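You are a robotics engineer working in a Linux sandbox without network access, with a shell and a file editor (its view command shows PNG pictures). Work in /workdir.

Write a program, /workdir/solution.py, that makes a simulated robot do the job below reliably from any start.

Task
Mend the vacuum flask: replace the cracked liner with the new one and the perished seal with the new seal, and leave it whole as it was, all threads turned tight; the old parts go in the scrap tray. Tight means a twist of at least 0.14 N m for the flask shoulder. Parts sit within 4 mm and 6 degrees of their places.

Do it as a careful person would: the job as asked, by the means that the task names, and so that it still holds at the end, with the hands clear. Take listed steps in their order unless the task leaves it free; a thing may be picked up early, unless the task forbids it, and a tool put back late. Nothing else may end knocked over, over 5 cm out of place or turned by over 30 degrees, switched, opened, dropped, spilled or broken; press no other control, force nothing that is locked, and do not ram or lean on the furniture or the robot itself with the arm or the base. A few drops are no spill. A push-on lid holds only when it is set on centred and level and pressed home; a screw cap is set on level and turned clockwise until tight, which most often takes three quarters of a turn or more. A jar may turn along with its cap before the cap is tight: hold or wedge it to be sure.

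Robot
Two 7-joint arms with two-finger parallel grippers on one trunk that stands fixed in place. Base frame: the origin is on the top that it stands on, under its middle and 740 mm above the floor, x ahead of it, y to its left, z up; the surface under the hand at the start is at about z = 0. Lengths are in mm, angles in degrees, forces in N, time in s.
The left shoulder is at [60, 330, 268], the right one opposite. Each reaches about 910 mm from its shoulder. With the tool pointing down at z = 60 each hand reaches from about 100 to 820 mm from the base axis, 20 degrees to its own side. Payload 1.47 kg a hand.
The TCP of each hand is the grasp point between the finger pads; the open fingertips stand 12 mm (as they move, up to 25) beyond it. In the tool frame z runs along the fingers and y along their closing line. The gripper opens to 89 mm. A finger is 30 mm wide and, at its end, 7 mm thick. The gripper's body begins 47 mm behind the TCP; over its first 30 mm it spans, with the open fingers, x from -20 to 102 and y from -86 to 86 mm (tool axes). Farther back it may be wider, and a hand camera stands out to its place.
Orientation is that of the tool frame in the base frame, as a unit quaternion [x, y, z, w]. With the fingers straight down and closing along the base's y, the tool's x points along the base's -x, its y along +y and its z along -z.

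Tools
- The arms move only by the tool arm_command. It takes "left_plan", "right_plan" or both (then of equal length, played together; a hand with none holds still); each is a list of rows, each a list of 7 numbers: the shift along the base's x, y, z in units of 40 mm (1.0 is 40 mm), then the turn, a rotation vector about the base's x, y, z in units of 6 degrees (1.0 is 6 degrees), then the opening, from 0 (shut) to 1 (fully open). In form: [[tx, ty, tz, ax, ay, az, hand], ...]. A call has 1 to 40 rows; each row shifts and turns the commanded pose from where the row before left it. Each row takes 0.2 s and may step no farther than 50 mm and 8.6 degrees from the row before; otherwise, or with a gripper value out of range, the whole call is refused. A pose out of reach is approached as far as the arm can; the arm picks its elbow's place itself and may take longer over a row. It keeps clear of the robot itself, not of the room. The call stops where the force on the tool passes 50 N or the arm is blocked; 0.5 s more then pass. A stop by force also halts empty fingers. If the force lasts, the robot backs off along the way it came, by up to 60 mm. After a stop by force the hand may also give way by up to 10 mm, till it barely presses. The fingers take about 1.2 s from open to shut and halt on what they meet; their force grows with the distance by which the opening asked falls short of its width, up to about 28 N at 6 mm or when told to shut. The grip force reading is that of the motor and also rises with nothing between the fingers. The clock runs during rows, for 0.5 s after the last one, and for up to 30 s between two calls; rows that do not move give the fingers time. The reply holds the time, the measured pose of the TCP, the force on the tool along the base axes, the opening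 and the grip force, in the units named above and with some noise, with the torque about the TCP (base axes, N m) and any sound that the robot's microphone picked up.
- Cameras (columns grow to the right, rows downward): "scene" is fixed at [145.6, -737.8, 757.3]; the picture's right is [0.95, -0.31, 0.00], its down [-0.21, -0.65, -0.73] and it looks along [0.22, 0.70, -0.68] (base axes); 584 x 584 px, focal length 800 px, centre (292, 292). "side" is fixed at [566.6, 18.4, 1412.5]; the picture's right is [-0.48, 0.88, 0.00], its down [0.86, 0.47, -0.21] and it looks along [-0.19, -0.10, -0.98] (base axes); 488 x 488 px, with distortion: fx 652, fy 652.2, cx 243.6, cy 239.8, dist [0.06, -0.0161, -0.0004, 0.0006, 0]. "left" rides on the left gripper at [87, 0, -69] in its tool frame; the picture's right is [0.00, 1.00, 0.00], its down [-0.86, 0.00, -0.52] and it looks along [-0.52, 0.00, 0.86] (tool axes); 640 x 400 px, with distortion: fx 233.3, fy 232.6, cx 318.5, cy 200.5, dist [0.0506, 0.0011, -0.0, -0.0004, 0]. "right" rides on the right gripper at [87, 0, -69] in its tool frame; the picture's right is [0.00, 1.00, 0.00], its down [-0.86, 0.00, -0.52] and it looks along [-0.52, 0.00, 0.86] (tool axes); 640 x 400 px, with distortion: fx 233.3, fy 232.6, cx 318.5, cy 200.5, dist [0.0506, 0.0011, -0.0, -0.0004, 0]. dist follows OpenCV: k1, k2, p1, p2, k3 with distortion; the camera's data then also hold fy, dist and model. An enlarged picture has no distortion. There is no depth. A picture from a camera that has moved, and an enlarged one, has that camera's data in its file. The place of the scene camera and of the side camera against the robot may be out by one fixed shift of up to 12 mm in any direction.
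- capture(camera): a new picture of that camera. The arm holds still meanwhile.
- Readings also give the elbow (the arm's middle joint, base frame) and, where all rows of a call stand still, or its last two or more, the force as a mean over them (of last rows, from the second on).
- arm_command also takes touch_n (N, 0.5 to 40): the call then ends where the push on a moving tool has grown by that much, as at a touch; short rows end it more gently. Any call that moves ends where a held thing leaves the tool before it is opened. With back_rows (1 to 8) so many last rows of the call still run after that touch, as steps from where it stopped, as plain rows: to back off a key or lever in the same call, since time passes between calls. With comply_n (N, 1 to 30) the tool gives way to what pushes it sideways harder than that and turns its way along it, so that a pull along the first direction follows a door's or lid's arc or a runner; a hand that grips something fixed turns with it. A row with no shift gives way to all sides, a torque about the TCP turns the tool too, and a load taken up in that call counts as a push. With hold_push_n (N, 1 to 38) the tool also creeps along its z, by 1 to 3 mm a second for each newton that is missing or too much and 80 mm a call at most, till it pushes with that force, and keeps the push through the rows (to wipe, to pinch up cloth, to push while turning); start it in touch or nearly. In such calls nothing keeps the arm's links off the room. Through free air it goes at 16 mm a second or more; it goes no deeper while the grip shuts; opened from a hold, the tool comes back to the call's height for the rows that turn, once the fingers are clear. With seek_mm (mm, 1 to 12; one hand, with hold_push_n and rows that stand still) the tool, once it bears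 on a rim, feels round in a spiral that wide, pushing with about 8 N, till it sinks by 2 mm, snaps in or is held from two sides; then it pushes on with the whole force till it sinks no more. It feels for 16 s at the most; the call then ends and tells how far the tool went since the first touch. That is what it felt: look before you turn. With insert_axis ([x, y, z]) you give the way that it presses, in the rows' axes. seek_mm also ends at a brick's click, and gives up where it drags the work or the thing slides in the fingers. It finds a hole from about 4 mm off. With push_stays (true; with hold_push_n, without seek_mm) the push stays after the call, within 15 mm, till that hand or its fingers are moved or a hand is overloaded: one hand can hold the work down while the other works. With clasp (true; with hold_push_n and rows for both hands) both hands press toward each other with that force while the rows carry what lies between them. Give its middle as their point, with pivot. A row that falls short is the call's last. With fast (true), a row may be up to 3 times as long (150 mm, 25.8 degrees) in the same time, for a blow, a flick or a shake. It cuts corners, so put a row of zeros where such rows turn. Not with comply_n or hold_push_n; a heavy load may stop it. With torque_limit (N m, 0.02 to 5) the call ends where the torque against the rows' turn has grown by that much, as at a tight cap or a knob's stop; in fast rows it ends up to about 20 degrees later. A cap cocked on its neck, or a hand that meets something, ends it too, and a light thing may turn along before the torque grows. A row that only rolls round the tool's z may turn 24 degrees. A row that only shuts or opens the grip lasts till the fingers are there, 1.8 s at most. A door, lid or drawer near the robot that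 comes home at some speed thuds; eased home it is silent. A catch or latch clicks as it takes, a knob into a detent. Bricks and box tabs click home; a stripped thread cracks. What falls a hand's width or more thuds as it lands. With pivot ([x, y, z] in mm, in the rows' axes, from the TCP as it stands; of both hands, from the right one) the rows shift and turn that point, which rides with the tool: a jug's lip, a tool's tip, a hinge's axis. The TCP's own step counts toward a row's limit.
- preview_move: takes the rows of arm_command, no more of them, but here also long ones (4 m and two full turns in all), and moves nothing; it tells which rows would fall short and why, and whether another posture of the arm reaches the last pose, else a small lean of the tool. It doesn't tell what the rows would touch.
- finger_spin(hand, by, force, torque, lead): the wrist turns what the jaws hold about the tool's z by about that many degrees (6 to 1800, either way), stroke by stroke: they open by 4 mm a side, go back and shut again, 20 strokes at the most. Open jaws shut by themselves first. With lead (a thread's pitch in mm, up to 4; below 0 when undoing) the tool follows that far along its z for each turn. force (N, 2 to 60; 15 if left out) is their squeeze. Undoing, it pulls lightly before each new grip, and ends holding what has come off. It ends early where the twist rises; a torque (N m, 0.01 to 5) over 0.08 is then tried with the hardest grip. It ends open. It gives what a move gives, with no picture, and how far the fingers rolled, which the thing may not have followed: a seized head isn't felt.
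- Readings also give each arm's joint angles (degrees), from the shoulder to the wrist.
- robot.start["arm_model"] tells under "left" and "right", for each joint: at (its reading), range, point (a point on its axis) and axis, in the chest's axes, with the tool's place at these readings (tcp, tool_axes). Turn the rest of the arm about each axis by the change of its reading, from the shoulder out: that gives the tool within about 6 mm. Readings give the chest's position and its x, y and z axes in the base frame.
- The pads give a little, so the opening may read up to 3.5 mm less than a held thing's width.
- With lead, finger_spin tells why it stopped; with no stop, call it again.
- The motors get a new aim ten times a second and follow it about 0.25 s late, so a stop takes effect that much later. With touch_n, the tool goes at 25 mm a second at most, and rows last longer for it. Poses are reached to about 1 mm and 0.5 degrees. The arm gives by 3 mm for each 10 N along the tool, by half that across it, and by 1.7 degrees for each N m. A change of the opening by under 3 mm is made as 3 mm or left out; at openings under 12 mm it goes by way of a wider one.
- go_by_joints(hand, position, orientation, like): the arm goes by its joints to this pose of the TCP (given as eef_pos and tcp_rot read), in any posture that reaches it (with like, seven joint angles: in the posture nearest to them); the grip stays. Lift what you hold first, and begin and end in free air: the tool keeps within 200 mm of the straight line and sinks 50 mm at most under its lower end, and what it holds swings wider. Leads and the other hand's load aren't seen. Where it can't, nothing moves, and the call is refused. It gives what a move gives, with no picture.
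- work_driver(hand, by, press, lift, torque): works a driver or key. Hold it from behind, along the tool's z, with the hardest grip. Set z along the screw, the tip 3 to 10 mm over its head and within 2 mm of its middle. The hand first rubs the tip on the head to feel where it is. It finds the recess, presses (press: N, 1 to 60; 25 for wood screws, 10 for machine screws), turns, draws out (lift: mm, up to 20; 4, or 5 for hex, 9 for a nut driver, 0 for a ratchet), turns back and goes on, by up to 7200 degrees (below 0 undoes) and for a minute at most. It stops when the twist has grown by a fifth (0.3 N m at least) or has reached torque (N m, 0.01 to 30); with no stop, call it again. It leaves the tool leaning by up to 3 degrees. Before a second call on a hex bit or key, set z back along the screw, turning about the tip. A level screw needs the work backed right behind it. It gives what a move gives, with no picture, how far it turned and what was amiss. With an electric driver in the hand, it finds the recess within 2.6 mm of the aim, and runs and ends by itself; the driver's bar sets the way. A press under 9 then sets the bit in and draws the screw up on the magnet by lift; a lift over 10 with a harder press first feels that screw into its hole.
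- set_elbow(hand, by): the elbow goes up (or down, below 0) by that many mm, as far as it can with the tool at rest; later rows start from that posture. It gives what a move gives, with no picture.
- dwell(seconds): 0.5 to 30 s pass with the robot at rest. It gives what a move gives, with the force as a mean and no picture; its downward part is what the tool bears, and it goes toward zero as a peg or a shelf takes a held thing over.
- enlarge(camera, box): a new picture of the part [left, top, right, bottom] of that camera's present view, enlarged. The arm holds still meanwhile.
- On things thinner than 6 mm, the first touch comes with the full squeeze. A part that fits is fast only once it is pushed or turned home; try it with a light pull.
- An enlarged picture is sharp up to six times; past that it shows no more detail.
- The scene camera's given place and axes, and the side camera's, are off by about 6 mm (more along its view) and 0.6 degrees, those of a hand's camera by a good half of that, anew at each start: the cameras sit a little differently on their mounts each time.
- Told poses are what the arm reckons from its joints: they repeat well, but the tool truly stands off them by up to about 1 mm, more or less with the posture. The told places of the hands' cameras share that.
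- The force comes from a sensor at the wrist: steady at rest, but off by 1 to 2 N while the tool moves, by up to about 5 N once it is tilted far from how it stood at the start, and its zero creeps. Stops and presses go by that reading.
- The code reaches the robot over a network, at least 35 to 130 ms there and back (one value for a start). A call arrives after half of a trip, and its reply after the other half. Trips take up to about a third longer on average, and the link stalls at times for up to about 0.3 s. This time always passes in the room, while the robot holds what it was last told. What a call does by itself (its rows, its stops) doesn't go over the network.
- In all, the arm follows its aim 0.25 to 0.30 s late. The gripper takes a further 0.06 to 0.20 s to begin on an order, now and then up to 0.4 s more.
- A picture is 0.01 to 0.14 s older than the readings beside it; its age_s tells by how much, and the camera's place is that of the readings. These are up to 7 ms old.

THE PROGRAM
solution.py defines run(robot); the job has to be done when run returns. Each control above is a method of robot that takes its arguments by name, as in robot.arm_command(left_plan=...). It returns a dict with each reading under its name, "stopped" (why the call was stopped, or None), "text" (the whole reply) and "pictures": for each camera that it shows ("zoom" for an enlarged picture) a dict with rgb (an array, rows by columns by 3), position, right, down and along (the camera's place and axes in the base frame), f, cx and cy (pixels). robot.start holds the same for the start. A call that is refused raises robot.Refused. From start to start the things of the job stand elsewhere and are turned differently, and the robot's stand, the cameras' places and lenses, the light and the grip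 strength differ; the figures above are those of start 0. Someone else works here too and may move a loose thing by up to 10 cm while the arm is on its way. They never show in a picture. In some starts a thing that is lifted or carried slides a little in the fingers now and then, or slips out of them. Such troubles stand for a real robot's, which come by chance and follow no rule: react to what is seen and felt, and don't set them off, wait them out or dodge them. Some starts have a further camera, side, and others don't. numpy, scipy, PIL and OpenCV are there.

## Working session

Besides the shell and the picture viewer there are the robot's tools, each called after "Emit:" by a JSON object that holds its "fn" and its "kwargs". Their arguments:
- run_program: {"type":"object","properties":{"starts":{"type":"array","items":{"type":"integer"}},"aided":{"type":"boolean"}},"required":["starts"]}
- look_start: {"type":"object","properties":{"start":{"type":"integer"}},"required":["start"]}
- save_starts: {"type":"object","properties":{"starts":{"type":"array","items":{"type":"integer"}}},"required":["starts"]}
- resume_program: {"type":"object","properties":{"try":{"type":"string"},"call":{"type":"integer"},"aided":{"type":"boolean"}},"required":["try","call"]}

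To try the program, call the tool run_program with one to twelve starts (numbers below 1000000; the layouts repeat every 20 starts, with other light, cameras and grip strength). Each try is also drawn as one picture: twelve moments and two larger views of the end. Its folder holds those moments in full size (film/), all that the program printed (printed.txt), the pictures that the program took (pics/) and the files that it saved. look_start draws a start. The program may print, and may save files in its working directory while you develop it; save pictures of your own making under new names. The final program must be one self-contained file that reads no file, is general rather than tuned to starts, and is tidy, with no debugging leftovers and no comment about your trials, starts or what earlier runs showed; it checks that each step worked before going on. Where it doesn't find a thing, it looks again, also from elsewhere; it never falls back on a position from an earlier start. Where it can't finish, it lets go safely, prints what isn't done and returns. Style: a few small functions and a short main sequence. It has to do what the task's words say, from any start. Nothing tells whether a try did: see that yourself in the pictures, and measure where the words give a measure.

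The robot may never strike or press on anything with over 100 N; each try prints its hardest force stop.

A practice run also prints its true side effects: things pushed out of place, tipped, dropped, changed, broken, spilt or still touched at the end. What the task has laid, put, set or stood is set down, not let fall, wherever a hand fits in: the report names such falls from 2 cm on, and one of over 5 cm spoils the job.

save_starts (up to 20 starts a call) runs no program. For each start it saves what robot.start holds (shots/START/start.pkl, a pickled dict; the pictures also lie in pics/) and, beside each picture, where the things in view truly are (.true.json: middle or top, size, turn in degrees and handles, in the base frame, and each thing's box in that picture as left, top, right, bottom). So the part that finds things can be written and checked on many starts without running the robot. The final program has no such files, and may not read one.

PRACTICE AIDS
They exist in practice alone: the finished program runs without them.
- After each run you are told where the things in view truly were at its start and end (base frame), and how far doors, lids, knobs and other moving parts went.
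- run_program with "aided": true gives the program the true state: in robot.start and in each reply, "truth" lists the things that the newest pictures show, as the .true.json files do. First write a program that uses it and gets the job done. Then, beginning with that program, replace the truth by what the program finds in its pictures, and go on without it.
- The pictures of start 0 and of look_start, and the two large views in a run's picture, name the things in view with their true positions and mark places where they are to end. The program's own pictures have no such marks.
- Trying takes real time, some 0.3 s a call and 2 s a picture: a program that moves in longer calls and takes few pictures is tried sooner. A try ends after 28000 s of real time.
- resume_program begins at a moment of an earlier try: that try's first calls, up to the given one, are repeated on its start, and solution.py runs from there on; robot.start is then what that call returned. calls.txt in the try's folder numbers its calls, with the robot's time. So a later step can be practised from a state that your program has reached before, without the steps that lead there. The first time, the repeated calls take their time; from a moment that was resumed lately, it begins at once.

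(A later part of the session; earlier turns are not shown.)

```bash
cd /workdir && cat dev/p0_head.py && cat dev/p1_arm.py
```

```text
"""Mend the vacuum flask: new liner, new seal, old parts into the scrap tray.

Every part is round and stands upright. Wide pictures from a hand's camera find it, and two looks
straight down on it measure its axis. Lengths are in mm, angles in degrees, forces in N, twists in N m.
"""
from dataclasses import dataclass, replace

import cv2
import numpy as np
from scipy import ndimage
from scipy.optimize import brute
from scipy.signal import fftconvolve
from scipy.spatial.transform import Rotation

OPEN = 88.8             # the gripper's full opening
TIP = 24.5              # how far nearly shut fingers reach beyond the TCP
MAX_ROLL = 130.0        # how far the hand may turn from facing away from its shoulder
CLEAR_Z = 300.0         # empty fingers pass over everything on the table at this height
HOME_Z = 430.0          # the arms change their posture and take wide pictures at this height
HAND_OUTLINE = np.array([(102, 20), (102, -20), (70, 0), (0, 86), (0, -86), (25, 60), (25, -60),
                         (-25, 60), (-25, -60), (-55, 0)])
TRAY = (115.0, 75.0)    # half its length and half its width
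LIP = 195.0             # height of the lip of a liner that stands in the flask
PITCH = 3.0             # of the shoulder's thread
TIGHT = 0.24            # the twist to which the shoulder is screwed
TRIES = 8               # for each step
WOOD = np.array([150.0, 116.0, 81.0])   # the table's colour in a balanced picture
CELL = 5.0
GRID = np.stack(np.meshgrid(np.arange(-100, 800, CELL), np.arange(-750, 650, CELL)), axis=-1)


class Setback(Exception):
    """Something did not go as it should; the step has to begin again."""


def wrap(angle):
    return (angle + 180.0) % 360.0 - 180.0


def unit(angle):
    angle = np.radians(angle)
    return np.stack([np.cos(angle), np.sin(angle)], axis=-1)


def angle_of(vector):
    return np.degrees(np.arctan2(vector[1], vector[0]))


def frame(heading):
    """The directions ahead and to the left, as rows."""
    return unit([heading, heading + 90.0])


def distance(a, b):
    return np.linalg.norm(np.subtract(a, b), axis=-1)


def fingers_down(heading, lean=0.0):
    """Tool orientation with the fingers down; the camera sticks out, and the wrist leans, toward heading."""
    return Rotation.from_euler("xyz", [180.0, lean, heading], degrees=True)


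@dataclass(eq=False)
class Part:
    """A round, upright part: its shape, its look from above, how it is gripped and where it stands now."""
    name: str
    height: float
    radius: float
    rings: tuple            # radii of the round edges of its top
    tint: tuple             # a colour, and the radii between which it shows
    seat: float             # height of its underside in the flask
    width: float = 0.0      # where the fingers take it
    squeezed: float = 0.0   # that width in a shut grip
    hang: float = 0.0       # of its underside below the TCP
    soft: bool = False      # a rubber ring
    xy: np.ndarray = None
    foot: float = 0.0       # height of its underside now
    cant: tuple = (0, 0)    # how far a ring's hole is seen off its middle: 1 mm for about 13 degrees of tilt

    @property
    def top(self):
        return self.foot + self.height

    @property
    def seated(self):
        return self.foot == self.seat

    @property
    def cocked(self):
        return np.hypot(*self.cant) > 0.55

    @property
    def steep(self):
        return np.hypot(*self.cant) > 1.7
class Arm:
    """One arm with its fingers down. Roll is the hand's heading against its line from the shoulder."""

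    def __init__(self, robot, side):
        self.robot, self.side = robot, side
        self.base = np.array(robot.start["arm_model"][side]["point"][0][:2])
        self.home = self.base + [280.0, -130.0 * np.sign(self.base[1])]
        self.opening, self.lean = OPEN, 0.0
        self.read(robot.start)
        self.resync()
        self.camera = Camera(robot, side, self.pos, self.rot)

    def read(self, reply):
        def get(name):
            return reply[f"{self.side}_{name}"]
        self.pos = np.array(get("eef_pos"), float)
        self.rot = Rotation.from_quat(get("tcp_rot"))
        self.push = reply.get(f"{self.side}_mean force", get("force"))[2]
        self.twist = get("moment")[2]
        self.width, self.squeeze = get("width"), get("grip_force")

    def bearing(self, xy):
        return angle_of(xy[:2] - self.base)

    @property
    def heading(self):
        return self.bearing(self.aim) + self.roll

    def resync(self):
        """Takes the measured pose for the commanded one, as the robot does after a stop."""
        heading = angle_of(self.rot.apply([1, 0, 0]))
        self.aim, self.roll = self.pos.copy(), wrap(heading - self.bearing(self.pos))
        self.righting = (fingers_down(heading, self.lean) * self.rot.inv()).as_rotvec(degrees=True)

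    def reach(self, xy, z):
        """How far within its reach the hand is there: not cramped, not stretched, not at the other arm."""
        nearest, farthest = (76.0 + np.sqrt(max(span**2 - (z - 21.0) ** 2, 75.0**2)) for span in (150.0, 630.0))
        out = distance(xy, self.base)
        return min(out - nearest, farthest - out, distance(xy, self.base * [1, -1]) - 200)

    def row(self, shift=(0, 0, 0), turn=(0, 0, 0)):
        return [*np.divide(shift, 40.0), *np.divide(turn, 6.0), min(self.opening / OPEN, 1.0)]

    def play(self, rows, **options):
        """Runs the rows; returns why they were stopped, or None."""
        for first in range(0, len(rows), 40):
            reply = self.robot.arm_command(**{f"{self.side}_plan": rows[first:first + 40]}, **options)
            self.read(reply)
            if reply["stopped"]:
                return reply["stopped"]
        return None

    def grip(self, opening):
        """Opens or shuts the fingers and waits till they are at rest."""
        self.opening = opening
        for _ in range(4):
            before = self.width
            self.play([self.row()] * 3)
            if abs(self.width - before) < 1.0 or self.squeeze > 15 or abs(self.width - opening) < 1.0:
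                return

    def go(self, xy=None, z=None, roll=None, step=40.0):
        """A straight move through free air; the heading stays unless a roll is given."""
        goal = np.r_[self.aim[:2] if xy is None else xy, self.aim[2] if z is None else z]
        swept = self.bearing(goal) - self.bearing(self.aim)
        roll = self.roll - swept if roll is None else roll
        shift, turn = goal - (self.aim + self.pos) / 2, roll + swept - self.roll
        count = int(max(np.linalg.norm(shift) / step, abs(turn) / (8.4 if shift.any() else 23.0))) + 1
        tilts = int(np.ceil(np.linalg.norm(self.righting) / 6))
        rows = [self.row(turn=self.righting / tilts) for _ in range(tilts)]
        stopped = self.play(rows + [self.row(shift / count, (0, 0, turn / count))] * count + [self.row()])
        if not stopped and distance(self.pos, goal) > 2.0:
            stopped = self.play([self.row()] * 4)
        self.aim, self.roll, self.righting = goal, roll, np.zeros(3)
        if stopped or distance(self.pos, goal) > 5.0:
            self.resync()
            raise Setback(f"the {self.side} hand was held up on its way ({stopped})")

    def lean_by(self, lean):
        self.lean = lean
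        self.resync()
        self.go()

    def centre(self, xy):
        """Makes small corrections till the joints' friction lets the hand come to rest right at xy."""
        for _ in range(10):
            off = xy - self.pos[:2]
            if np.linalg.norm(off) < 0.35:
                return
            self.play([self.row((*(0.7 * off), 0))] + [self.row()] * 2)
            self.aim[:2] += 0.7 * off

    def lower(self, z, touch=3.0, step=5.0):
        """Goes straight down to z; returns True if it touched something on the way."""
        count = int(abs(z - self.aim[2]) / step) + 1
        rows = [self.row((0, 0, (z - self.aim[2]) / count))] * count
        stopped = self.play(rows + [self.row()], touch_n=touch)
        self.aim[2] = self.pos[2] if stopped else z
        return bool(stopped)

    def lift(self, by, step=10.0):
        """Goes straight up, also past a stop for a slipping load, and rests for a steady force reading."""
        z = self.aim[2] + by
        for _ in range(3):
            count = int(abs(z - self.aim[2]) / step) + 1
            if not self.play([self.row((0, 0, (z - self.aim[2]) / count))] * count + [self.row()] * 3):
                self.aim[2] = z
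                return
            self.resync()

    def turn_pressing(self, by, push, step=20.0, **options):
        """Turns (counter-clockwise from above) while pressing down; returns why it stopped."""
        count = int(abs(by) / step) + 1
        rows = [self.row()] * 4 + [self.row(turn=(0, 0, by / count))] * count
        stopped = self.play(rows, hold_push_n=push, **options)
        self.roll += by
        if stopped:
            self.resync()
        return stopped

    def ease(self):
        """Stops pressing down."""
        self.play([self.row()] * 8, hold_push_n=1)
        self.aim[2] = self.pos[2]

    def swing(self, position, rot, joints):
        """Goes by the joints (given as for the right arm) to a pose in free air."""
        mirror = -1.0 if self.side == "left" else 1.0
        self.read(self.robot.go_by_joints(
            hand=self.side, position=[float(v) for v in position], orientation=list(rot.as_quat()),
            like=list(np.multiply(joints, [mirror, 1, mirror, 1, mirror, 1, mirror]))))
        self.aim, self.roll, self.righting = np.array(position, float), 0.0, np.zeros(3)

    def swing_home(self):
        """Brings the hand to its home with the elbow straight above the line from the shoulder."""
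        self.swing([*self.home, HOME_Z], fingers_down(self.bearing(self.home)), [25, -29, 0, 112, 0, 97, 0])

    def park(self):
        """Stands the arm up over its own foot, out of the other arm's way."""
        self.swing([*(self.base + [360.0, 0.0]), 740.0], fingers_down(0.0, -40.0), [0, -12, 0, 52, 0, 100, 0])
```

```bash
cd /workdir && cat dev/p3_job.py
```

```text
def at(field, xy):
    """The values of a field over GRID at these points."""
    cell = np.clip(np.rint((xy - GRID[0, 0]) / CELL).astype(int), 0, np.array(field.shape[::-1]) - 1)
    return field[cell[..., 1], cell[..., 0]]


class Bench:
    """What stands where, and how the working arm finds, takes and puts down a part."""

    def __init__(self, robot, parts):
        self.right, self.left = Arm(robot, "right"), Arm(robot, "left")
        self.arm, self.parts, self.held = self.right, parts, None
        self.tray, self.tray_angle = None, 0.0
        self.clutter = np.zeros(GRID.shape[:2], bool)

    def standing(self):
        return [part for part in self.parts if part.xy is not None and part is not self.held]

    def stack(self, part):
        """The part and those that stand on or under it."""
        return [part] if part.xy is None else [other for other in self.standing() if distance(other.xy, part.xy) < 15]

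    def move(self, part, xy):
        for other in self.stack(part):
            other.xy = xy

    def outside_tray(self, xy):
        """How far these points lie beyond the tray's rim; below 0 inside it."""
        return np.max(abs((xy - self.tray) @ frame(self.tray_angle).T) - TRAY, axis=-1)

    # Room for the hand

    def taken(self, z, margin=0.0):
        """The cells of GRID where the robot, a part or the tray stands higher than z."""
        discs = [((0, 0), 45), (self.arm.base, 75), (self.arm.base * [1, -1], 115)]
        discs += [(part.xy, part.radius) for part in self.standing() if part.top > z]
        taken = np.any([distance(GRID, xy) < radius + margin for xy, radius in discs], axis=0)
        return taken | (self.outside_tray(GRID) < margin) if z < 35 else taken

    def room(self, z):
        """For each cell of GRID, the distance to the nearest thing that stands higher than z; below 0 inside it."""
        taken = self.taken(z) | self.clutter & (z < 260)
        return (ndimage.distance_transform_edt(~taken) - ndimage.distance_transform_edt(taken)) * CELL

    def stance(self, xy, z, offset=(0, 0), toward=None, line=None):
        """A place and roll with room for the hand and its point at offset over xy.
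        As far as it can, the hand heads toward one angle, or either way along a line."""
        arm, options = self.arm, []
        slant = np.sin(np.radians(arm.lean))
        rooms = self.room(z + 40), self.room(z + 40 - 100 * slant)
        for heading in range(0, 360, 10):
            tcp = xy - offset @ frame(heading)
            roll, wrist = wrap(heading - arm.bearing(tcp)), tcp + 245 * slant * unit(heading)
            if abs(wrap(heading - arm.bearing(wrist))) <= MAX_ROLL - 10 and arm.reach(wrist, z) > 0:
                corners = tcp + (HAND_OUTLINE + [80 * slant, 0]) @ frame(heading)
                gap = min(at(rooms[0], corners).min(), at(rooms[1], corners[:2]).min())
                turn = abs(roll if toward is None else wrap(heading - toward))
                askew = 0 if line is None else abs(wrap(2 * (heading - line))) / 2
                options.append((3 * min(gap, 30) + min(gap, 50) - 0.1 * turn - askew, tcp, roll))
        if not options:
            raise Setback(f"the {arm.side} arm does not reach {np.round(xy)}")
        return max(options, key=lambda option: option[0])[1:]

    def free_rolls(self, xy):
        """The ends of the widest range through which the hand can roll over xy."""
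        rolls = np.arange(-MAX_ROLL, MAX_ROLL + 1, 5)
        gaps = at(self.room(CLEAR_Z), xy + 100 * unit(self.arm.bearing(xy) + rolls))
        runs, _ = ndimage.label(gaps > 40)
        return rolls[runs == np.argmax(np.bincount(runs)[1:]) + 1][[0, -1]]

    def parking_spot(self, near):
        """A bare spot in easy reach, not far from near, with room all round for the hand."""
        outward = GRID - self.arm.base
        far = distance(GRID, self.arm.base) + 1e-6
        wrist = at(self.room(170), GRID - 110 * outward / far[..., None])
        score = np.minimum(self.room(0), 115) + np.minimum(wrist, 60) - 0.1 * distance(GRID, near)
        score -= 0.3 * np.maximum(abs(far - 430), 100)
        score[(abs(far - 420) > 140) | (distance(GRID, self.arm.base * [1, -1]) < 300)] = -np.inf
        return peak(score, GRID)[0]

    # Moving

    def use_arm_for(self, *places):
        """Makes the arm that reaches these places (the first above all) the working one."""
        arm = max((self.right, self.left), key=lambda arm: (
            arm.reach(places[0], 330) > 0, min(25, *(arm.reach(xy, 330) for xy in places))))
        self.travel(self.arm.home, HOME_Z, 0)
        if arm is not self.arm:
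            self.arm.park()
            self.arm = arm
        arm.swing_home()

    def clear_height(self, xy):
        """The height at which fingers and load pass over all that stands between here and xy."""
        if self.held is None:
            return CLEAR_Z
        way = np.linspace(self.arm.aim[:2], xy, 30)
        tops = [part.top for part in self.standing()
                if distance(way, part.xy).min() < part.radius + self.held.radius + 25]
        return max(CLEAR_Z, max(tops, default=0) + self.held.hang + 15)

    def travel(self, xy, z, roll):
        """Straight up, across and straight down."""
        arm, high = self.arm, self.clear_height(xy)
        if arm.aim[2] < high:
            arm.go(z=high, step=25)
        arm.go(xy, max(z, high), roll, step=40)
        if z < high:
            arm.go(z=z, step=30)

    # Finding

    def look_round(self, xy):
        """Two wide pictures of a place, from high up on opposite sides."""
        arm, pictures = self.arm, []
        bearing, out = arm.bearing(xy), np.clip(distance(xy, arm.base), 280, 500)
        for roll in (90, -90) if arm.roll > 0 else (-90, 90):
            tcp, roll = self.stance(arm.base + out * unit(bearing), HOME_Z, (-60, 0), bearing + roll)
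            self.travel(tcp, HOME_Z, roll)
            pictures.append(arm.camera.wide())
        return pictures

    def search(self, part, pictures, feet=None):
        """Finds the part roughly, trying it on the table, in the flask and at the height where it last stood."""
        grid, found = patch([350, -50], 480, 2.0), []
        for foot in feet or {0, part.seat, part.foot}:
            others = [other for other in self.standing() if other not in self.stack(part) and not other.seated]
            likely = np.all([distance(grid, other.xy) > 35 for other in others], axis=0)
            if part.xy is not None:
                likely = likely / (1 + (distance(grid, part.xy) / 200) ** 4)
            scores = [likeness(picture, replace(part, foot=foot), grid) for picture in pictures]
            score = np.sum(np.square(ndimage.maximum_filter(scores, (1, 5, 5))), axis=0)
            found.append((*peak(ndimage.uniform_filter(score, 3) * likely, grid), foot))
        xy, score, foot = max(found, key=lambda place: place[1])
        if score < 0.2:
            raise Setback(f"the {part.name} was not found")
        if foot == part.foot:
            self.move(part, xy)
        part.xy, part.foot = xy, foot

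    def sight(self, part, toward):
        """Looks straight down on the place where the part should be."""
        camera = self.arm.camera
        z = max(self.clear_height(part.xy), part.top + max(170, 7 * max(part.rings)) - camera.above)
        tcp, roll = self.stance(part.xy, z, [camera.ahead, 0] - camera.error[:2], toward)
        self.travel(tcp, z, roll)
        return camera.sight(part)

    def locate(self, part):
        """Measures the part's axis till two looks from different headings agree; searches if it has gone."""
        arm, last = self.arm, None
        for _ in range(7):
            sighting = self.sight(part, arm.heading + 180 if last else arm.bearing(part.xy) + 80 * np.sign(arm.roll + 1))
            if sighting is None:
                self.search(part, self.look_round(part.xy))
            elif last is None:
                self.move(part, arm.camera.place(sighting))
            else:
                arm.camera.learn(last, sighting)
                first, second = arm.camera.place(last), arm.camera.place(sighting)
                settled = distance(first, second) < 1.5 and distance(second, part.xy) < 4
                self.move(part, (first + second) / 2 if settled else second)
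                if settled:
                    return
            last = sighting
        raise Setback(f"the {part.name} could not be measured")

    def locate_tray(self, pictures=None):
        self.tray, angle = find_tray(pictures or self.look_round(self.tray), None if pictures else self.tray)
        self.tray_angle += wrap(2 * (angle - self.tray_angle)) / 2

    def confirm(self, part):
        """Looks whether the part stands where it was put."""
        sighting = self.sight(part, self.arm.heading)
        if sighting is None or distance(self.arm.camera.place(sighting), part.xy) > 12:
            raise Setback(f"the {part.name} is not where it was put")

    # Handling

    def straddle(self, part, z, shift=0.0, line=None):
        """Brings the open fingers down to z on both sides of the located part, if it is still there."""
        arm = self.arm
        arm.opening = part.width + 22
        xy, roll = self.stance(part.xy + shift, z, line=line)
        self.travel(xy, part.top + 30, roll)
        grid = patch(part.xy, 130, 1.0)
        score = likeness(arm.camera.wide(), part, grid, uncoloured=0.5)
        print('   THERE', part.name, round(score[distance(grid, part.xy) < 25].max() / score.max(), 2), round(score.max(), 2))
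        if not part.seated and score[distance(grid, part.xy) < 25].max() < 0.8 * score.max():
            raise Setback(f"the {part.name} has been moved")
        if arm.lower(z):
            raise Setback(f"the fingers met something at the {part.name}")

    def holds(self, part):
        return abs(self.arm.width - part.squeezed) < 6 and self.arm.squeeze > 8

    def check_hold(self):
        if not self.holds(self.held):
            raise Setback(f"the {self.held.name} is not in the hand")

    def grasp(self, part):
        self.arm.grip(0)
        self.held = part
        self.check_hold()
        self.arm.lift(15, step=5)
        self.check_hold()

    def fetch(self, part):
        """With the hand leaning away, brings a low part out of a tight place."""
        self.travel(self.arm.home, CLEAR_Z, 0)
        self.arm.lean_by(24)
        self.straddle(part, part.hang + 4)
        self.grasp(part)
        self.free_hand()

    def take(self, part):
        self.locate(part)
        if part.top < 80 and min(distance(part.xy, self.arm.base) - 230, at(self.room(part.hang + 40), part.xy) - 50) < 0:
            self.fetch(part)
            self.locate(part)
        self.straddle(part, part.foot + part.hang)
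        self.grasp(part)

    def set_down(self, xy, foot, rim, roll=None, slack=10.0):
        """Lowers the held part at xy, slowly from the height rim on, till it rests with its underside at foot."""
        arm, part = self.arm, self.held
        z = foot + part.hang
        self.travel(xy, rim + part.hang + 15, self.stance(xy, z)[1] if roll is None else roll)
        self.check_hold()
        touched = arm.lower(z + 8, 2.5) or arm.lower(z - 8, 1.5 if part.soft else 2.5, step=2)
        if not touched or arm.pos[2] > z + slack:
            raise Setback(f"the {part.name} did not go into its place")
        self.check_hold()

    def let_go(self, foot):
        arm, part = self.arm, self.held
        part.xy, part.foot, self.held = arm.aim[:2].copy(), foot, None
        arm.grip(part.width + 16)
        arm.go(z=max(part.top + 45, arm.aim[2]), step=20)

    def set_aside(self):
        self.set_down(self.parking_spot(self.parts[0].xy), 0, 0)
        self.let_go(0)

    def free_hand(self):
        """Puts down what the hand still holds and takes it clear of everything."""
        arm = self.arm
        arm.play([arm.row()])
        if self.held and self.holds(self.held):
            self.set_aside()
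        elif self.held and distance(arm.pos[:2], self.held.xy) > 25:
            self.held.xy, self.held.foot = arm.pos[:2].copy(), 0
        self.held = None
        arm.grip(min(max(arm.opening, arm.width + 16), OPEN))
        arm.go(z=max(arm.aim[2], CLEAR_Z), step=25)
        if arm.lean:
            arm.go(arm.home, roll=0)
            arm.lean_by(0)

    def press(self, part):
        """Presses on the part's top with the fingertips, and checks that it is as low as it should be."""
        arm = self.arm
        arm.go(z=max(arm.aim[2], part.top + 45), step=20)
        arm.opening = 28
        self.travel(part.xy, part.top + 45, self.stance(part.xy, part.top + TIP)[1])
        arm.lower(part.top + TIP - 5, touch=6, step=2)
        over = arm.pos[2] - TIP - part.top
        print('   PRESS', part.name, round(over, 1), arm.push)
        arm.go(z=arm.aim[2] + 20)
        if abs(over) > 3.5:
            raise Setback(f"the {part.name} is not home")


class Job(Bench):
    """The steps of the mending. Each can begin again from wherever a setback has left its part."""

    def __init__(self, robot):
        self.body = Part("flask body", 135, 95, (42, 45), ("green", 42, 45), seat=0)
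        self.cover = Part("flask cover", 72, 30, (30,), ("green", 0, 26), seat=171, width=59, squeezed=58, hang=47)
        self.shoulder = Part("flask shoulder", 113, 47, (19,), ("blue", 19, 23), seat=123, width=51, squeezed=51, hang=75)
        self.old_liner = Part("cracked liner", 185, 39, (14, 17.5), ("grey", 0, 12), seat=10, width=36, squeezed=36, hang=179)
        self.old_seal = Part("perished seal", 12, 22, (14, 22), ("brown", 15, 21), seat=186, width=44, squeezed=21, hang=25,
                             soft=True)
        self.new_liner = replace(self.old_liner, name="new liner", foot=4)
        self.new_seal = replace(self.old_seal, name="new seal", tint=("red", 15, 21))
        self.carton = Part("liner carton", 50, 60, (), (), seat=None)
        self.flask = [self.body, self.old_liner, self.old_seal, self.shoulder, self.cover]
        super().__init__(robot, self.flask + [self.new_liner, self.new_seal, self.carton])

    def find_the_parts(self):
        self.left.park()
        self.right.swing_home()
        jitter = np.random.default_rng().uniform(-40, 40, 2) if self.tray is not None else 0
        self.tray = np.array([330.0, 70.0])
        for part in self.parts:
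            part.xy = None
        pictures = self.look_round(np.add([350, -230], jitter)) + self.look_round(self.tray + jitter)
        self.locate_tray(pictures)
        for part, foot in ((self.cover, self.cover.seat), (self.new_liner, 4), (self.new_seal, 0)):
            self.search(part, pictures, [foot])
        for part in self.flask:
            part.xy, part.foot = self.cover.xy, part.seat
        self.carton.xy = self.new_liner.xy
        self.clutter = ndimage.binary_opening(~bare_table(pictures) & ~self.taken(0, 20), np.ones((9, 9)))

    def take_the_cover_off(self):
        self.use_arm_for(self.cover.xy)
        self.take(self.cover)
        self.set_aside()
        self.confirm(self.cover)

    def regrip(self, z, roll):
        self.arm.grip(self.shoulder.width + 12)
        self.arm.go(z=z)
        self.arm.go(roll=roll)
        self.arm.grip(0)

    def unscrew_the_shoulder(self):
        """Pressing down keeps the body from turning along; the weight on a short lift tells when it is off."""
        shoulder, turned = self.shoulder, 0.0
        if not shoulder.seated:
            return
        self.use_arm_for(shoulder.xy)
        arm, z = self.arm, shoulder.foot + shoulder.hang
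        self.locate(shoulder)
        self.straddle(shoulder, z)
        empty, (first, last) = arm.push, self.free_rolls(shoulder.xy)
        while turned < 1500:
            self.regrip(z + min(turned * PITCH / 360, 7), first)
            if not self.holds(shoulder):
                raise Setback("the flask shoulder is not in the hand")
            if turned == 0:
                arm.turn_pressing(16, 28, step=4)
            stopped = arm.turn_pressing(last - arm.roll, 16, step=16, torque_limit=0.08)
            turned += arm.roll - first
            arm.ease()
            if stopped or turned > 700:
                arm.lift(8, step=4)
                print('   UNSCREW', turned, stopped, arm.push - empty)
                if arm.push > empty - 2.4:
                    self.grasp(shoulder)
                    self.set_aside()
                    return self.confirm(shoulder)
                arm.lower(arm.aim[2] - 12, touch=4.5, step=3)
        raise Setback("the flask shoulder does not come off")

    def slide_up(self, seal, pinch):
        """A light pinch slides a seal up onto the liner's lip; squeezed any lower, it clamps the liner.
        Returns whether the seal has come off, without the liner."""
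        arm, empty = self.arm, self.arm.push
        for opening in (pinch, pinch, pinch, pinch if seal.steep else 38, 0):
            arm.grip(opening)
            arm.lift(8.4, step=3)
            print('   PULL', opening, arm.pos[2], arm.width, arm.squeeze, round(arm.push - empty, 1))
            if arm.push < empty - 1.3:
                arm.lower(LIP - 10)
                return False
        return self.holds(seal)

    def pull_off(self, seal):
        """Takes a seal off the liner; a cocked one by the two sides that are level with each other."""
        for pinch in (42.0, 41.6, 42.3, 41.2):
            self.locate(seal)
            if not seal.seated:
                return self.take(seal)
            self.straddle(seal, LIP - 6, line=angle_of(seal.cant) if seal.cocked else None)
            if self.slide_up(seal, pinch):
                return self.grasp(seal)
            self.arm.grip(64)
        raise Setback(f"the {seal.name} does not come off")

    def scrap(self, part, along):
        self.use_arm_for(part.xy, self.tray + along * unit(self.tray_angle))
        self.locate_tray()
        if part.soft and part.seated:
            self.pull_off(part)
        else:
            self.take(part)
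        self.set_down(self.tray + along * unit(self.tray_angle), 4, 35)
        self.let_go(4)
        self.confirm(part)
        self.locate_tray()
        if self.outside_tray(part.xy) > 0:
            raise Setback(f"the {part.name} is not in the tray")

    def scrap_the_seal(self):
        self.scrap(self.old_seal, 45)

    def scrap_the_liner(self):
        self.scrap(self.old_liner, -45)

    def fit_the_liner(self):
        liner = self.new_liner
        self.use_arm_for(liner.xy, self.body.xy)
        self.take(liner)
        self.locate(self.body)
        self.set_down(self.body.xy, liner.seat, self.body.top)
        self.let_go(liner.seat)
        self.confirm(liner)

    def take_squarely(self, seal):
        """Takes a seal, centres it between the fingers on the table and takes it again crosswise.
        Returns how far ahead of the TCP it then sits."""
        arm = self.arm
        self.take(seal)
        self.set_down(self.parking_spot(self.body.xy), 0, 0, roll=-45)
        seal.xy, self.held = arm.aim[:2].copy(), None
        arm.grip(60)
        arm.grip(seal.width - 2)
        middle = arm.pos[:2]
        arm.grip(60)
        arm.go(z=seal.hang, roll=45)
        arm.grip(0)
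        ahead = (middle - arm.pos[:2]) @ unit(arm.heading)
        self.grasp(seal)
        return ahead

    def lay_on(self, seal, liner):
        """Lets the squeezed seal spring round on the liner's lip, with the fingers down beside it as walls."""
        arm, ahead = self.arm, self.take_squarely(seal)
        self.locate(liner)
        roll = self.stance(liner.xy, LIP + seal.hang)[1]
        xy = liner.xy - ahead * unit(arm.bearing(liner.xy) + roll) + OFF[0] @ frame(arm.bearing(liner.xy) + roll)
        self.set_down(xy, LIP, LIP, roll)
        arm.go(z=arm.aim[2] + 1)
        arm.centre(xy)
        release(self, seal, xy)
        self.let_go(seal.seat)

    def level(self, seal):
        """Pushes a cocked seal from its low side till it drops over the liner's neck; returns whether it has."""
        for _ in range(4):
            self.locate(seal)
            print('   CANT', np.hypot(*seal.cant).round(2), angle_of(seal.cant).round())
            if not seal.seated or seal.steep or not seal.cocked:
                break
            low = angle_of(seal.cant)
            self.straddle(seal, LIP + 5, shift=-5 * unit(low), line=low + 90)
            self.arm.grip(seal.width)
            self.arm.grip(64)
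        return seal.seated and not seal.cocked

    def fit_the_seal(self):
        seal = self.new_seal
        self.use_arm_for(seal.xy, self.body.xy)
        if seal.seated and not self.level(seal):
            self.pull_off(seal)
            self.set_aside()
        if not seal.seated:
            self.lay_on(seal, self.new_liner)
            if not self.level(seal):
                raise Setback("the new seal does not sit level")
        self.press(seal)

    def tighten(self):
        """Turns on in small steps, pressing hard so that the body stays; returns whether the twist is reached."""
        arm = self.arm
        for step in range(20):
            arm.turn_pressing(-2, 28, step=1.5)
            arm.play([arm.row()] * 3)
            print('   TIGHT', arm.roll, arm.twist, arm.push)
            if arm.twist > TIGHT or step > 5 and arm.twist < 0.08:
                break
        return arm.twist > 0.17

    def screw_down(self, first, last):
        """Screws the held shoulder down, stroke by stroke, till it is tight."""
        arm, turned = self.arm, 0.0
        while turned < 1400:
            begin = arm.roll
            stopped = arm.turn_pressing(last - begin, 16, step=12, torque_limit=0.08)
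            turned += begin - arm.roll
            print('   SCREW', turned, arm.pos, arm.twist, stopped)
            if arm.roll - last < 50:
                arm.ease()
                self.regrip(arm.aim[2], first)
            if stopped and self.tighten():
                return
        raise Setback("the flask shoulder does not get tight")

    def screw_the_shoulder_on(self):
        shoulder, seal = self.shoulder, self.new_seal
        self.unscrew_the_shoulder()
        if seal.cocked or not seal.seated:
            self.fit_the_seal()
        self.use_arm_for(shoulder.xy, self.body.xy)
        self.take(shoulder)
        self.locate(seal)
        if seal.cocked or not seal.seated:
            raise Setback("the new seal has left its seat")
        last, first = self.free_rolls(self.body.xy)
        self.set_down(self.body.xy, shoulder.seat + 6, seal.top, first, slack=30)
        shoulder.xy, shoulder.foot, self.held = self.body.xy, shoulder.seat, None
        self.screw_down(first, last)
        self.arm.ease()
        self.arm.grip(shoulder.width + 16)
        self.press(shoulder)

    def put_the_cover_on(self):
        cover = self.cover
        self.use_arm_for(cover.xy, self.shoulder.xy)
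        self.take(cover)
        self.locate(self.shoulder)
        self.set_down(self.shoulder.xy, cover.seat, self.shoulder.top)
        self.let_go(cover.seat)
        self.press(cover)
        self.confirm(cover)


def attempt(job, step, troubles):
    """Tries a step, each time from a free hand, till it works; returns the last setback if it never does."""
    setback = None
    for _ in range(TRIES):
        try:
            if setback:
                job.free_hand()
            return step()
        except troubles as trouble:
            setback = trouble
            print('!! setback', step.__name__, trouble)
    return setback


def run(robot):
    job, troubles = Job(robot), (Setback, robot.Refused)
    steps = [job.find_the_parts, job.take_the_cover_off, job.unscrew_the_shoulder, job.scrap_the_seal,
             job.scrap_the_liner, job.fit_the_liner, job.fit_the_seal, job.screw_the_shoulder_on, job.put_the_cover_on]
    for number, step in enumerate(steps):
        print('STEP', step.__name__)
        setback = attempt(job, step, troubles)
        if setback:
            left = ", ".join(step.__name__.replace("_", " ") for step in steps[number:])
            print(f"Not done: {left}. Reason: {setback}.")
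            break
    attempt(job, job.free_hand, troubles)
```

```bash
cd /workdir && cat dev/p2_see.py
```

```text
def patch(xy, half, cell):
    """A square grid of points round xy."""
    steps = np.arange(-round(half / cell), round(half / cell) + 1) * cell
    return np.stack(np.meshgrid(steps, steps), axis=-1) + xy


def rectify(picture, xy, z):
    """The picture's colours at the points xy of the level plane z, and which of them it shows."""
    ray = np.dstack([xy, np.full(xy.shape[:2], z)]) - picture["position"]
    depth = np.maximum(ray @ picture["along"], 1.0)
    u, v = ray @ picture["right"] / depth, ray @ picture["down"] / depth
    k1, k2 = picture.get("dist", (0.0, 0.0))[:2]
    square = np.minimum(u * u + v * v, 9.0)
    gain = 1 + k1 * square + k2 * square**2
    cols = (picture["cx"] + picture["f"] * u * gain).astype(np.float32)
    rows = (picture["cy"] + picture.get("fy", picture["f"]) * v * gain).astype(np.float32)
    rgb = picture["rgb"].astype(np.float32)
    shown = (cols > 1) & (cols < rgb.shape[1] - 2) & (rows > 1) & (rows < rgb.shape[0] - 2)
    return cv2.remap(rgb, cols, rows, cv2.INTER_LINEAR, borderMode=cv2.BORDER_REPLICATE), shown


def hues(rgb):
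    """How much redder and how much bluer than green a colour is."""
    r, g, b = np.moveaxis(rgb, -1, 0)
    return (r - g) / (r + g + 20), (b - g) / (b + g + 20)


def tinted(rgb, colour):
    """Where a colour-balanced picture has this colour."""
    redder, bluer = hues(rgb)
    return {"green": (redder < -0.04) & (bluer < 0.03), "red": redder > 0.27, "blue": bluer > 0.08,
            "brown": (abs(redder - 0.18) < 0.09) & (bluer > -0.15) & (rgb[..., 1] < 85),
            "wood": (abs(redder - 0.12) < 0.055) & (abs(bluer + 0.15) < 0.075),
            "grey": (abs(redder) < 0.07) & (abs(bluer) < 0.11) | (rgb.max(axis=-1) < 35)}[colour]


def edges(rgb, shown):
    """Edge directions as complex numbers of twice the angle, of size 1 where an edge is clear."""
    smooth = cv2.GaussianBlur(np.log(rgb + 20), (0, 0), 0.8)
    slope = np.gradient(smooth, axis=1) + 1j * np.gradient(smooth, axis=0)
    return shown * (slope**2).sum(axis=-1) / ((abs(slope)**2).sum(axis=-1) + 0.004)


def likeness(picture, part, grid, uncoloured=0.0):
    """From 0 to 1: how much the picture looks as if the part stood at each point of the grid.
    Uncoloured is what its round edges count for where its colour doesn't show."""
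    cell = grid[0, 1, 0] - grid[0, 0, 0]
    rgb, shown = rectify(picture, grid, part.top)
    offset = patch(0, max(*part.rings, part.tint[2]) + 2 * cell, cell) @ [1, 1j]
    rings = sum(np.exp(-((abs(offset) - radius) / cell) ** 2) for radius in part.rings)
    roundness = fftconvolve(edges(rgb, shown), rings * np.exp(-2j * np.angle(offset)) / rings.sum(), "same")
    colour, inner, outer = part.tint
    band = (abs(offset) >= inner) & (abs(offset) <= outer)
    share = fftconvolve(tinted(rgb, colour) * shown, band / band.sum(), "same")
    return np.maximum(roundness.real, 0) * np.clip(2 * share, uncoloured, 1)


def peak(score, grid):
    best = np.unravel_index(np.argmax(score), score.shape)
    return grid[best], score[best]


def axis_of(picture, part, guess):
    """The point near the guess round which the rings of the part's top come out sharpest."""
    radii = np.arange(min(part.rings) - 2.5, max(part.rings) + 2.5, 0.15)
    spokes = radii[:, None] * unit(np.arange(0, 360, 4.0))[:, None]
    spokes = spokes[rectify(picture, guess + 1.08 * spokes, part.top)[1].all(axis=1)]

    def blur(shift):
        r, g, b = np.log(rectify(picture, guess + shift + spokes, part.top)[0] + 20).mean(axis=0).T
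        slopes = ndimage.gaussian_filter1d([3 * (r - g), 3 * (b - g), g], 1.5, order=1, mode="nearest")
        return -np.sum(slopes**2)
    return guess + brute(blur, [(-2, 2)] * 2, Ns=9) if len(spokes) > 30 else guess


def outline(picture, seal, guess):
    """The middle of a seal's outline, and how far its hole is off that: toward the low side, if it is cocked."""
    grid = patch(guess, 30, 0.25)
    redder, out = hues(cv2.GaussianBlur(rectify(picture, grid, seal.top)[0], (0, 0), 1.5))[0], distance(grid, guess)
    level = 0.75 * np.percentile(redder[abs(out - 18) < 2], 60)
    ring = ndimage.binary_opening((redder > level) & (out < 28), np.ones((7, 7)))
    whole = ndimage.binary_fill_holes(ring)
    if not (whole & ~ring).any():
        return guess, np.zeros(2)
    middle = grid[whole].mean(axis=0)
    return middle, grid[whole & ~ring].mean(axis=0) - middle


def find_tray(pictures, near=None):
    """Middle and direction of the dark grey rectangle that stands out most from the table."""
    votes, views = np.zeros((2, *GRID.shape[:2]))
    for picture in pictures:
        rgb, shown = rectify(picture, GRID, 20.0)
        votes += shown & tinted(rgb, "grey") & (abs(rgb[..., 1] - 75) < 45)
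        views += shown
    found, possible = [], distance(GRID, [350, 0]) < 450 if near is None else distance(GRID, near) < 150
    for angle in range(0, 180, 5):
        outside = np.max(abs(patch(0, 170, CELL) @ frame(angle).T) - TRAY, axis=-1)
        inside, round_it = outside < 0, (outside >= 0) & (outside < 25)
        shape = inside / inside.sum() - round_it / round_it.sum()
        found.append((*peak(fftconvolve(votes / np.maximum(views, 1), shape, "same") * possible, GRID), angle))
    xy, score, angle = max(found, key=lambda tray: tray[1])
    if score < 0.45:
        raise Setback("the scrap tray was not found")
    return xy, angle


def bare_table(pictures):
    """The cells of GRID in which any of the pictures shows the table's wood."""
    plans = [rectify(picture, GRID, 0.0) for picture in pictures]
    woods = [ndimage.binary_opening(shown & tinted(rgb, "wood"), np.ones((3, 3))) for rgb, shown in plans]
    return np.any(woods, axis=0)


class Camera:
    """A hand's camera. It takes its colour balance from the table's wood, and it learns how far it is
    off its told place from seeing one point at two headings."""

    def __init__(self, robot, side, pos, rot):
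        self.robot, self.side = robot, side
        told = robot.start["pictures"][side]
        table, shown = rectify(told, patch([350, 0], 300, 10.0), 0.0)
        self.balance = WOOD / np.median(table[shown], axis=0)
        self.ahead, _, self.above = rot.inv().apply(told["position"] - pos) * [1, -1, -1]
        plumb = rot.apply([0, 0, 1])
        row = told["cy"] + told["f"] * (plumb @ told["down"]) / (plumb @ told["along"])
        self.plumb_box = [int(told["cx"] - 96), max(int(row - 60), 0), int(told["cx"] + 96), int(row + 60)]
        self.error = np.zeros(4)    # ahead and left at 200 mm under the camera, and their growth per 100 mm
        self.terms, self.gaps = np.diag([0.03, 0.03, 0.4, 0.4]), np.zeros(4)

    @staticmethod
    def sway(picture, z):
        """The matrix that turns the camera's error into the shift of what it sees at height z."""
        turn = frame(angle_of(-picture["along"])).T
        return np.hstack([turn, turn * (picture["position"][2] - z - 200) / 100])

    def balanced(self, picture):
        return {**picture, "rgb": picture["rgb"] * self.balance}

    def wide(self):
        picture = self.balanced(self.robot.capture(camera=self.side)["pictures"][self.side])
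        shift = self.sway(picture, picture["position"][2] - 200) @ self.error
        return {**picture, "position": picture["position"] - np.r_[shift, 0]}

    def sight(self, part):
        """The part's axis as seen straight under the camera, with that look's sway; None if it isn't there."""
        picture = self.balanced(self.robot.enlarge(camera=self.side, box=self.plumb_box)["pictures"]["zoom"])
        grid = patch(part.xy, max(part.rings) + 25, 0.6)
        xy, score = peak(likeness(picture, part, grid), grid)
        if score < 0.2:
            return None
        middle, part.cant = outline(picture, part, xy) if part.soft and part.seated else (xy, np.zeros(2))
        return middle if part.steep else axis_of(picture, part, xy), self.sway(picture, part.top)

    def place(self, sighting):
        return sighting[0] - sighting[1] @ self.error

    def learn(self, first, second):
        """Takes in two sightings of one thing, unless it has moved between them."""
        untaught = len(self.gaps) == 4
        if distance(self.place(first), self.place(second)) < (25 if untaught else 4):
            self.terms = np.vstack([self.terms, first[1] - second[1]])
            self.gaps = np.r_[self.gaps, first[0] - second[0]]
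            self.error = np.linalg.lstsq(self.terms, self.gaps, rcond=None)[0]
```

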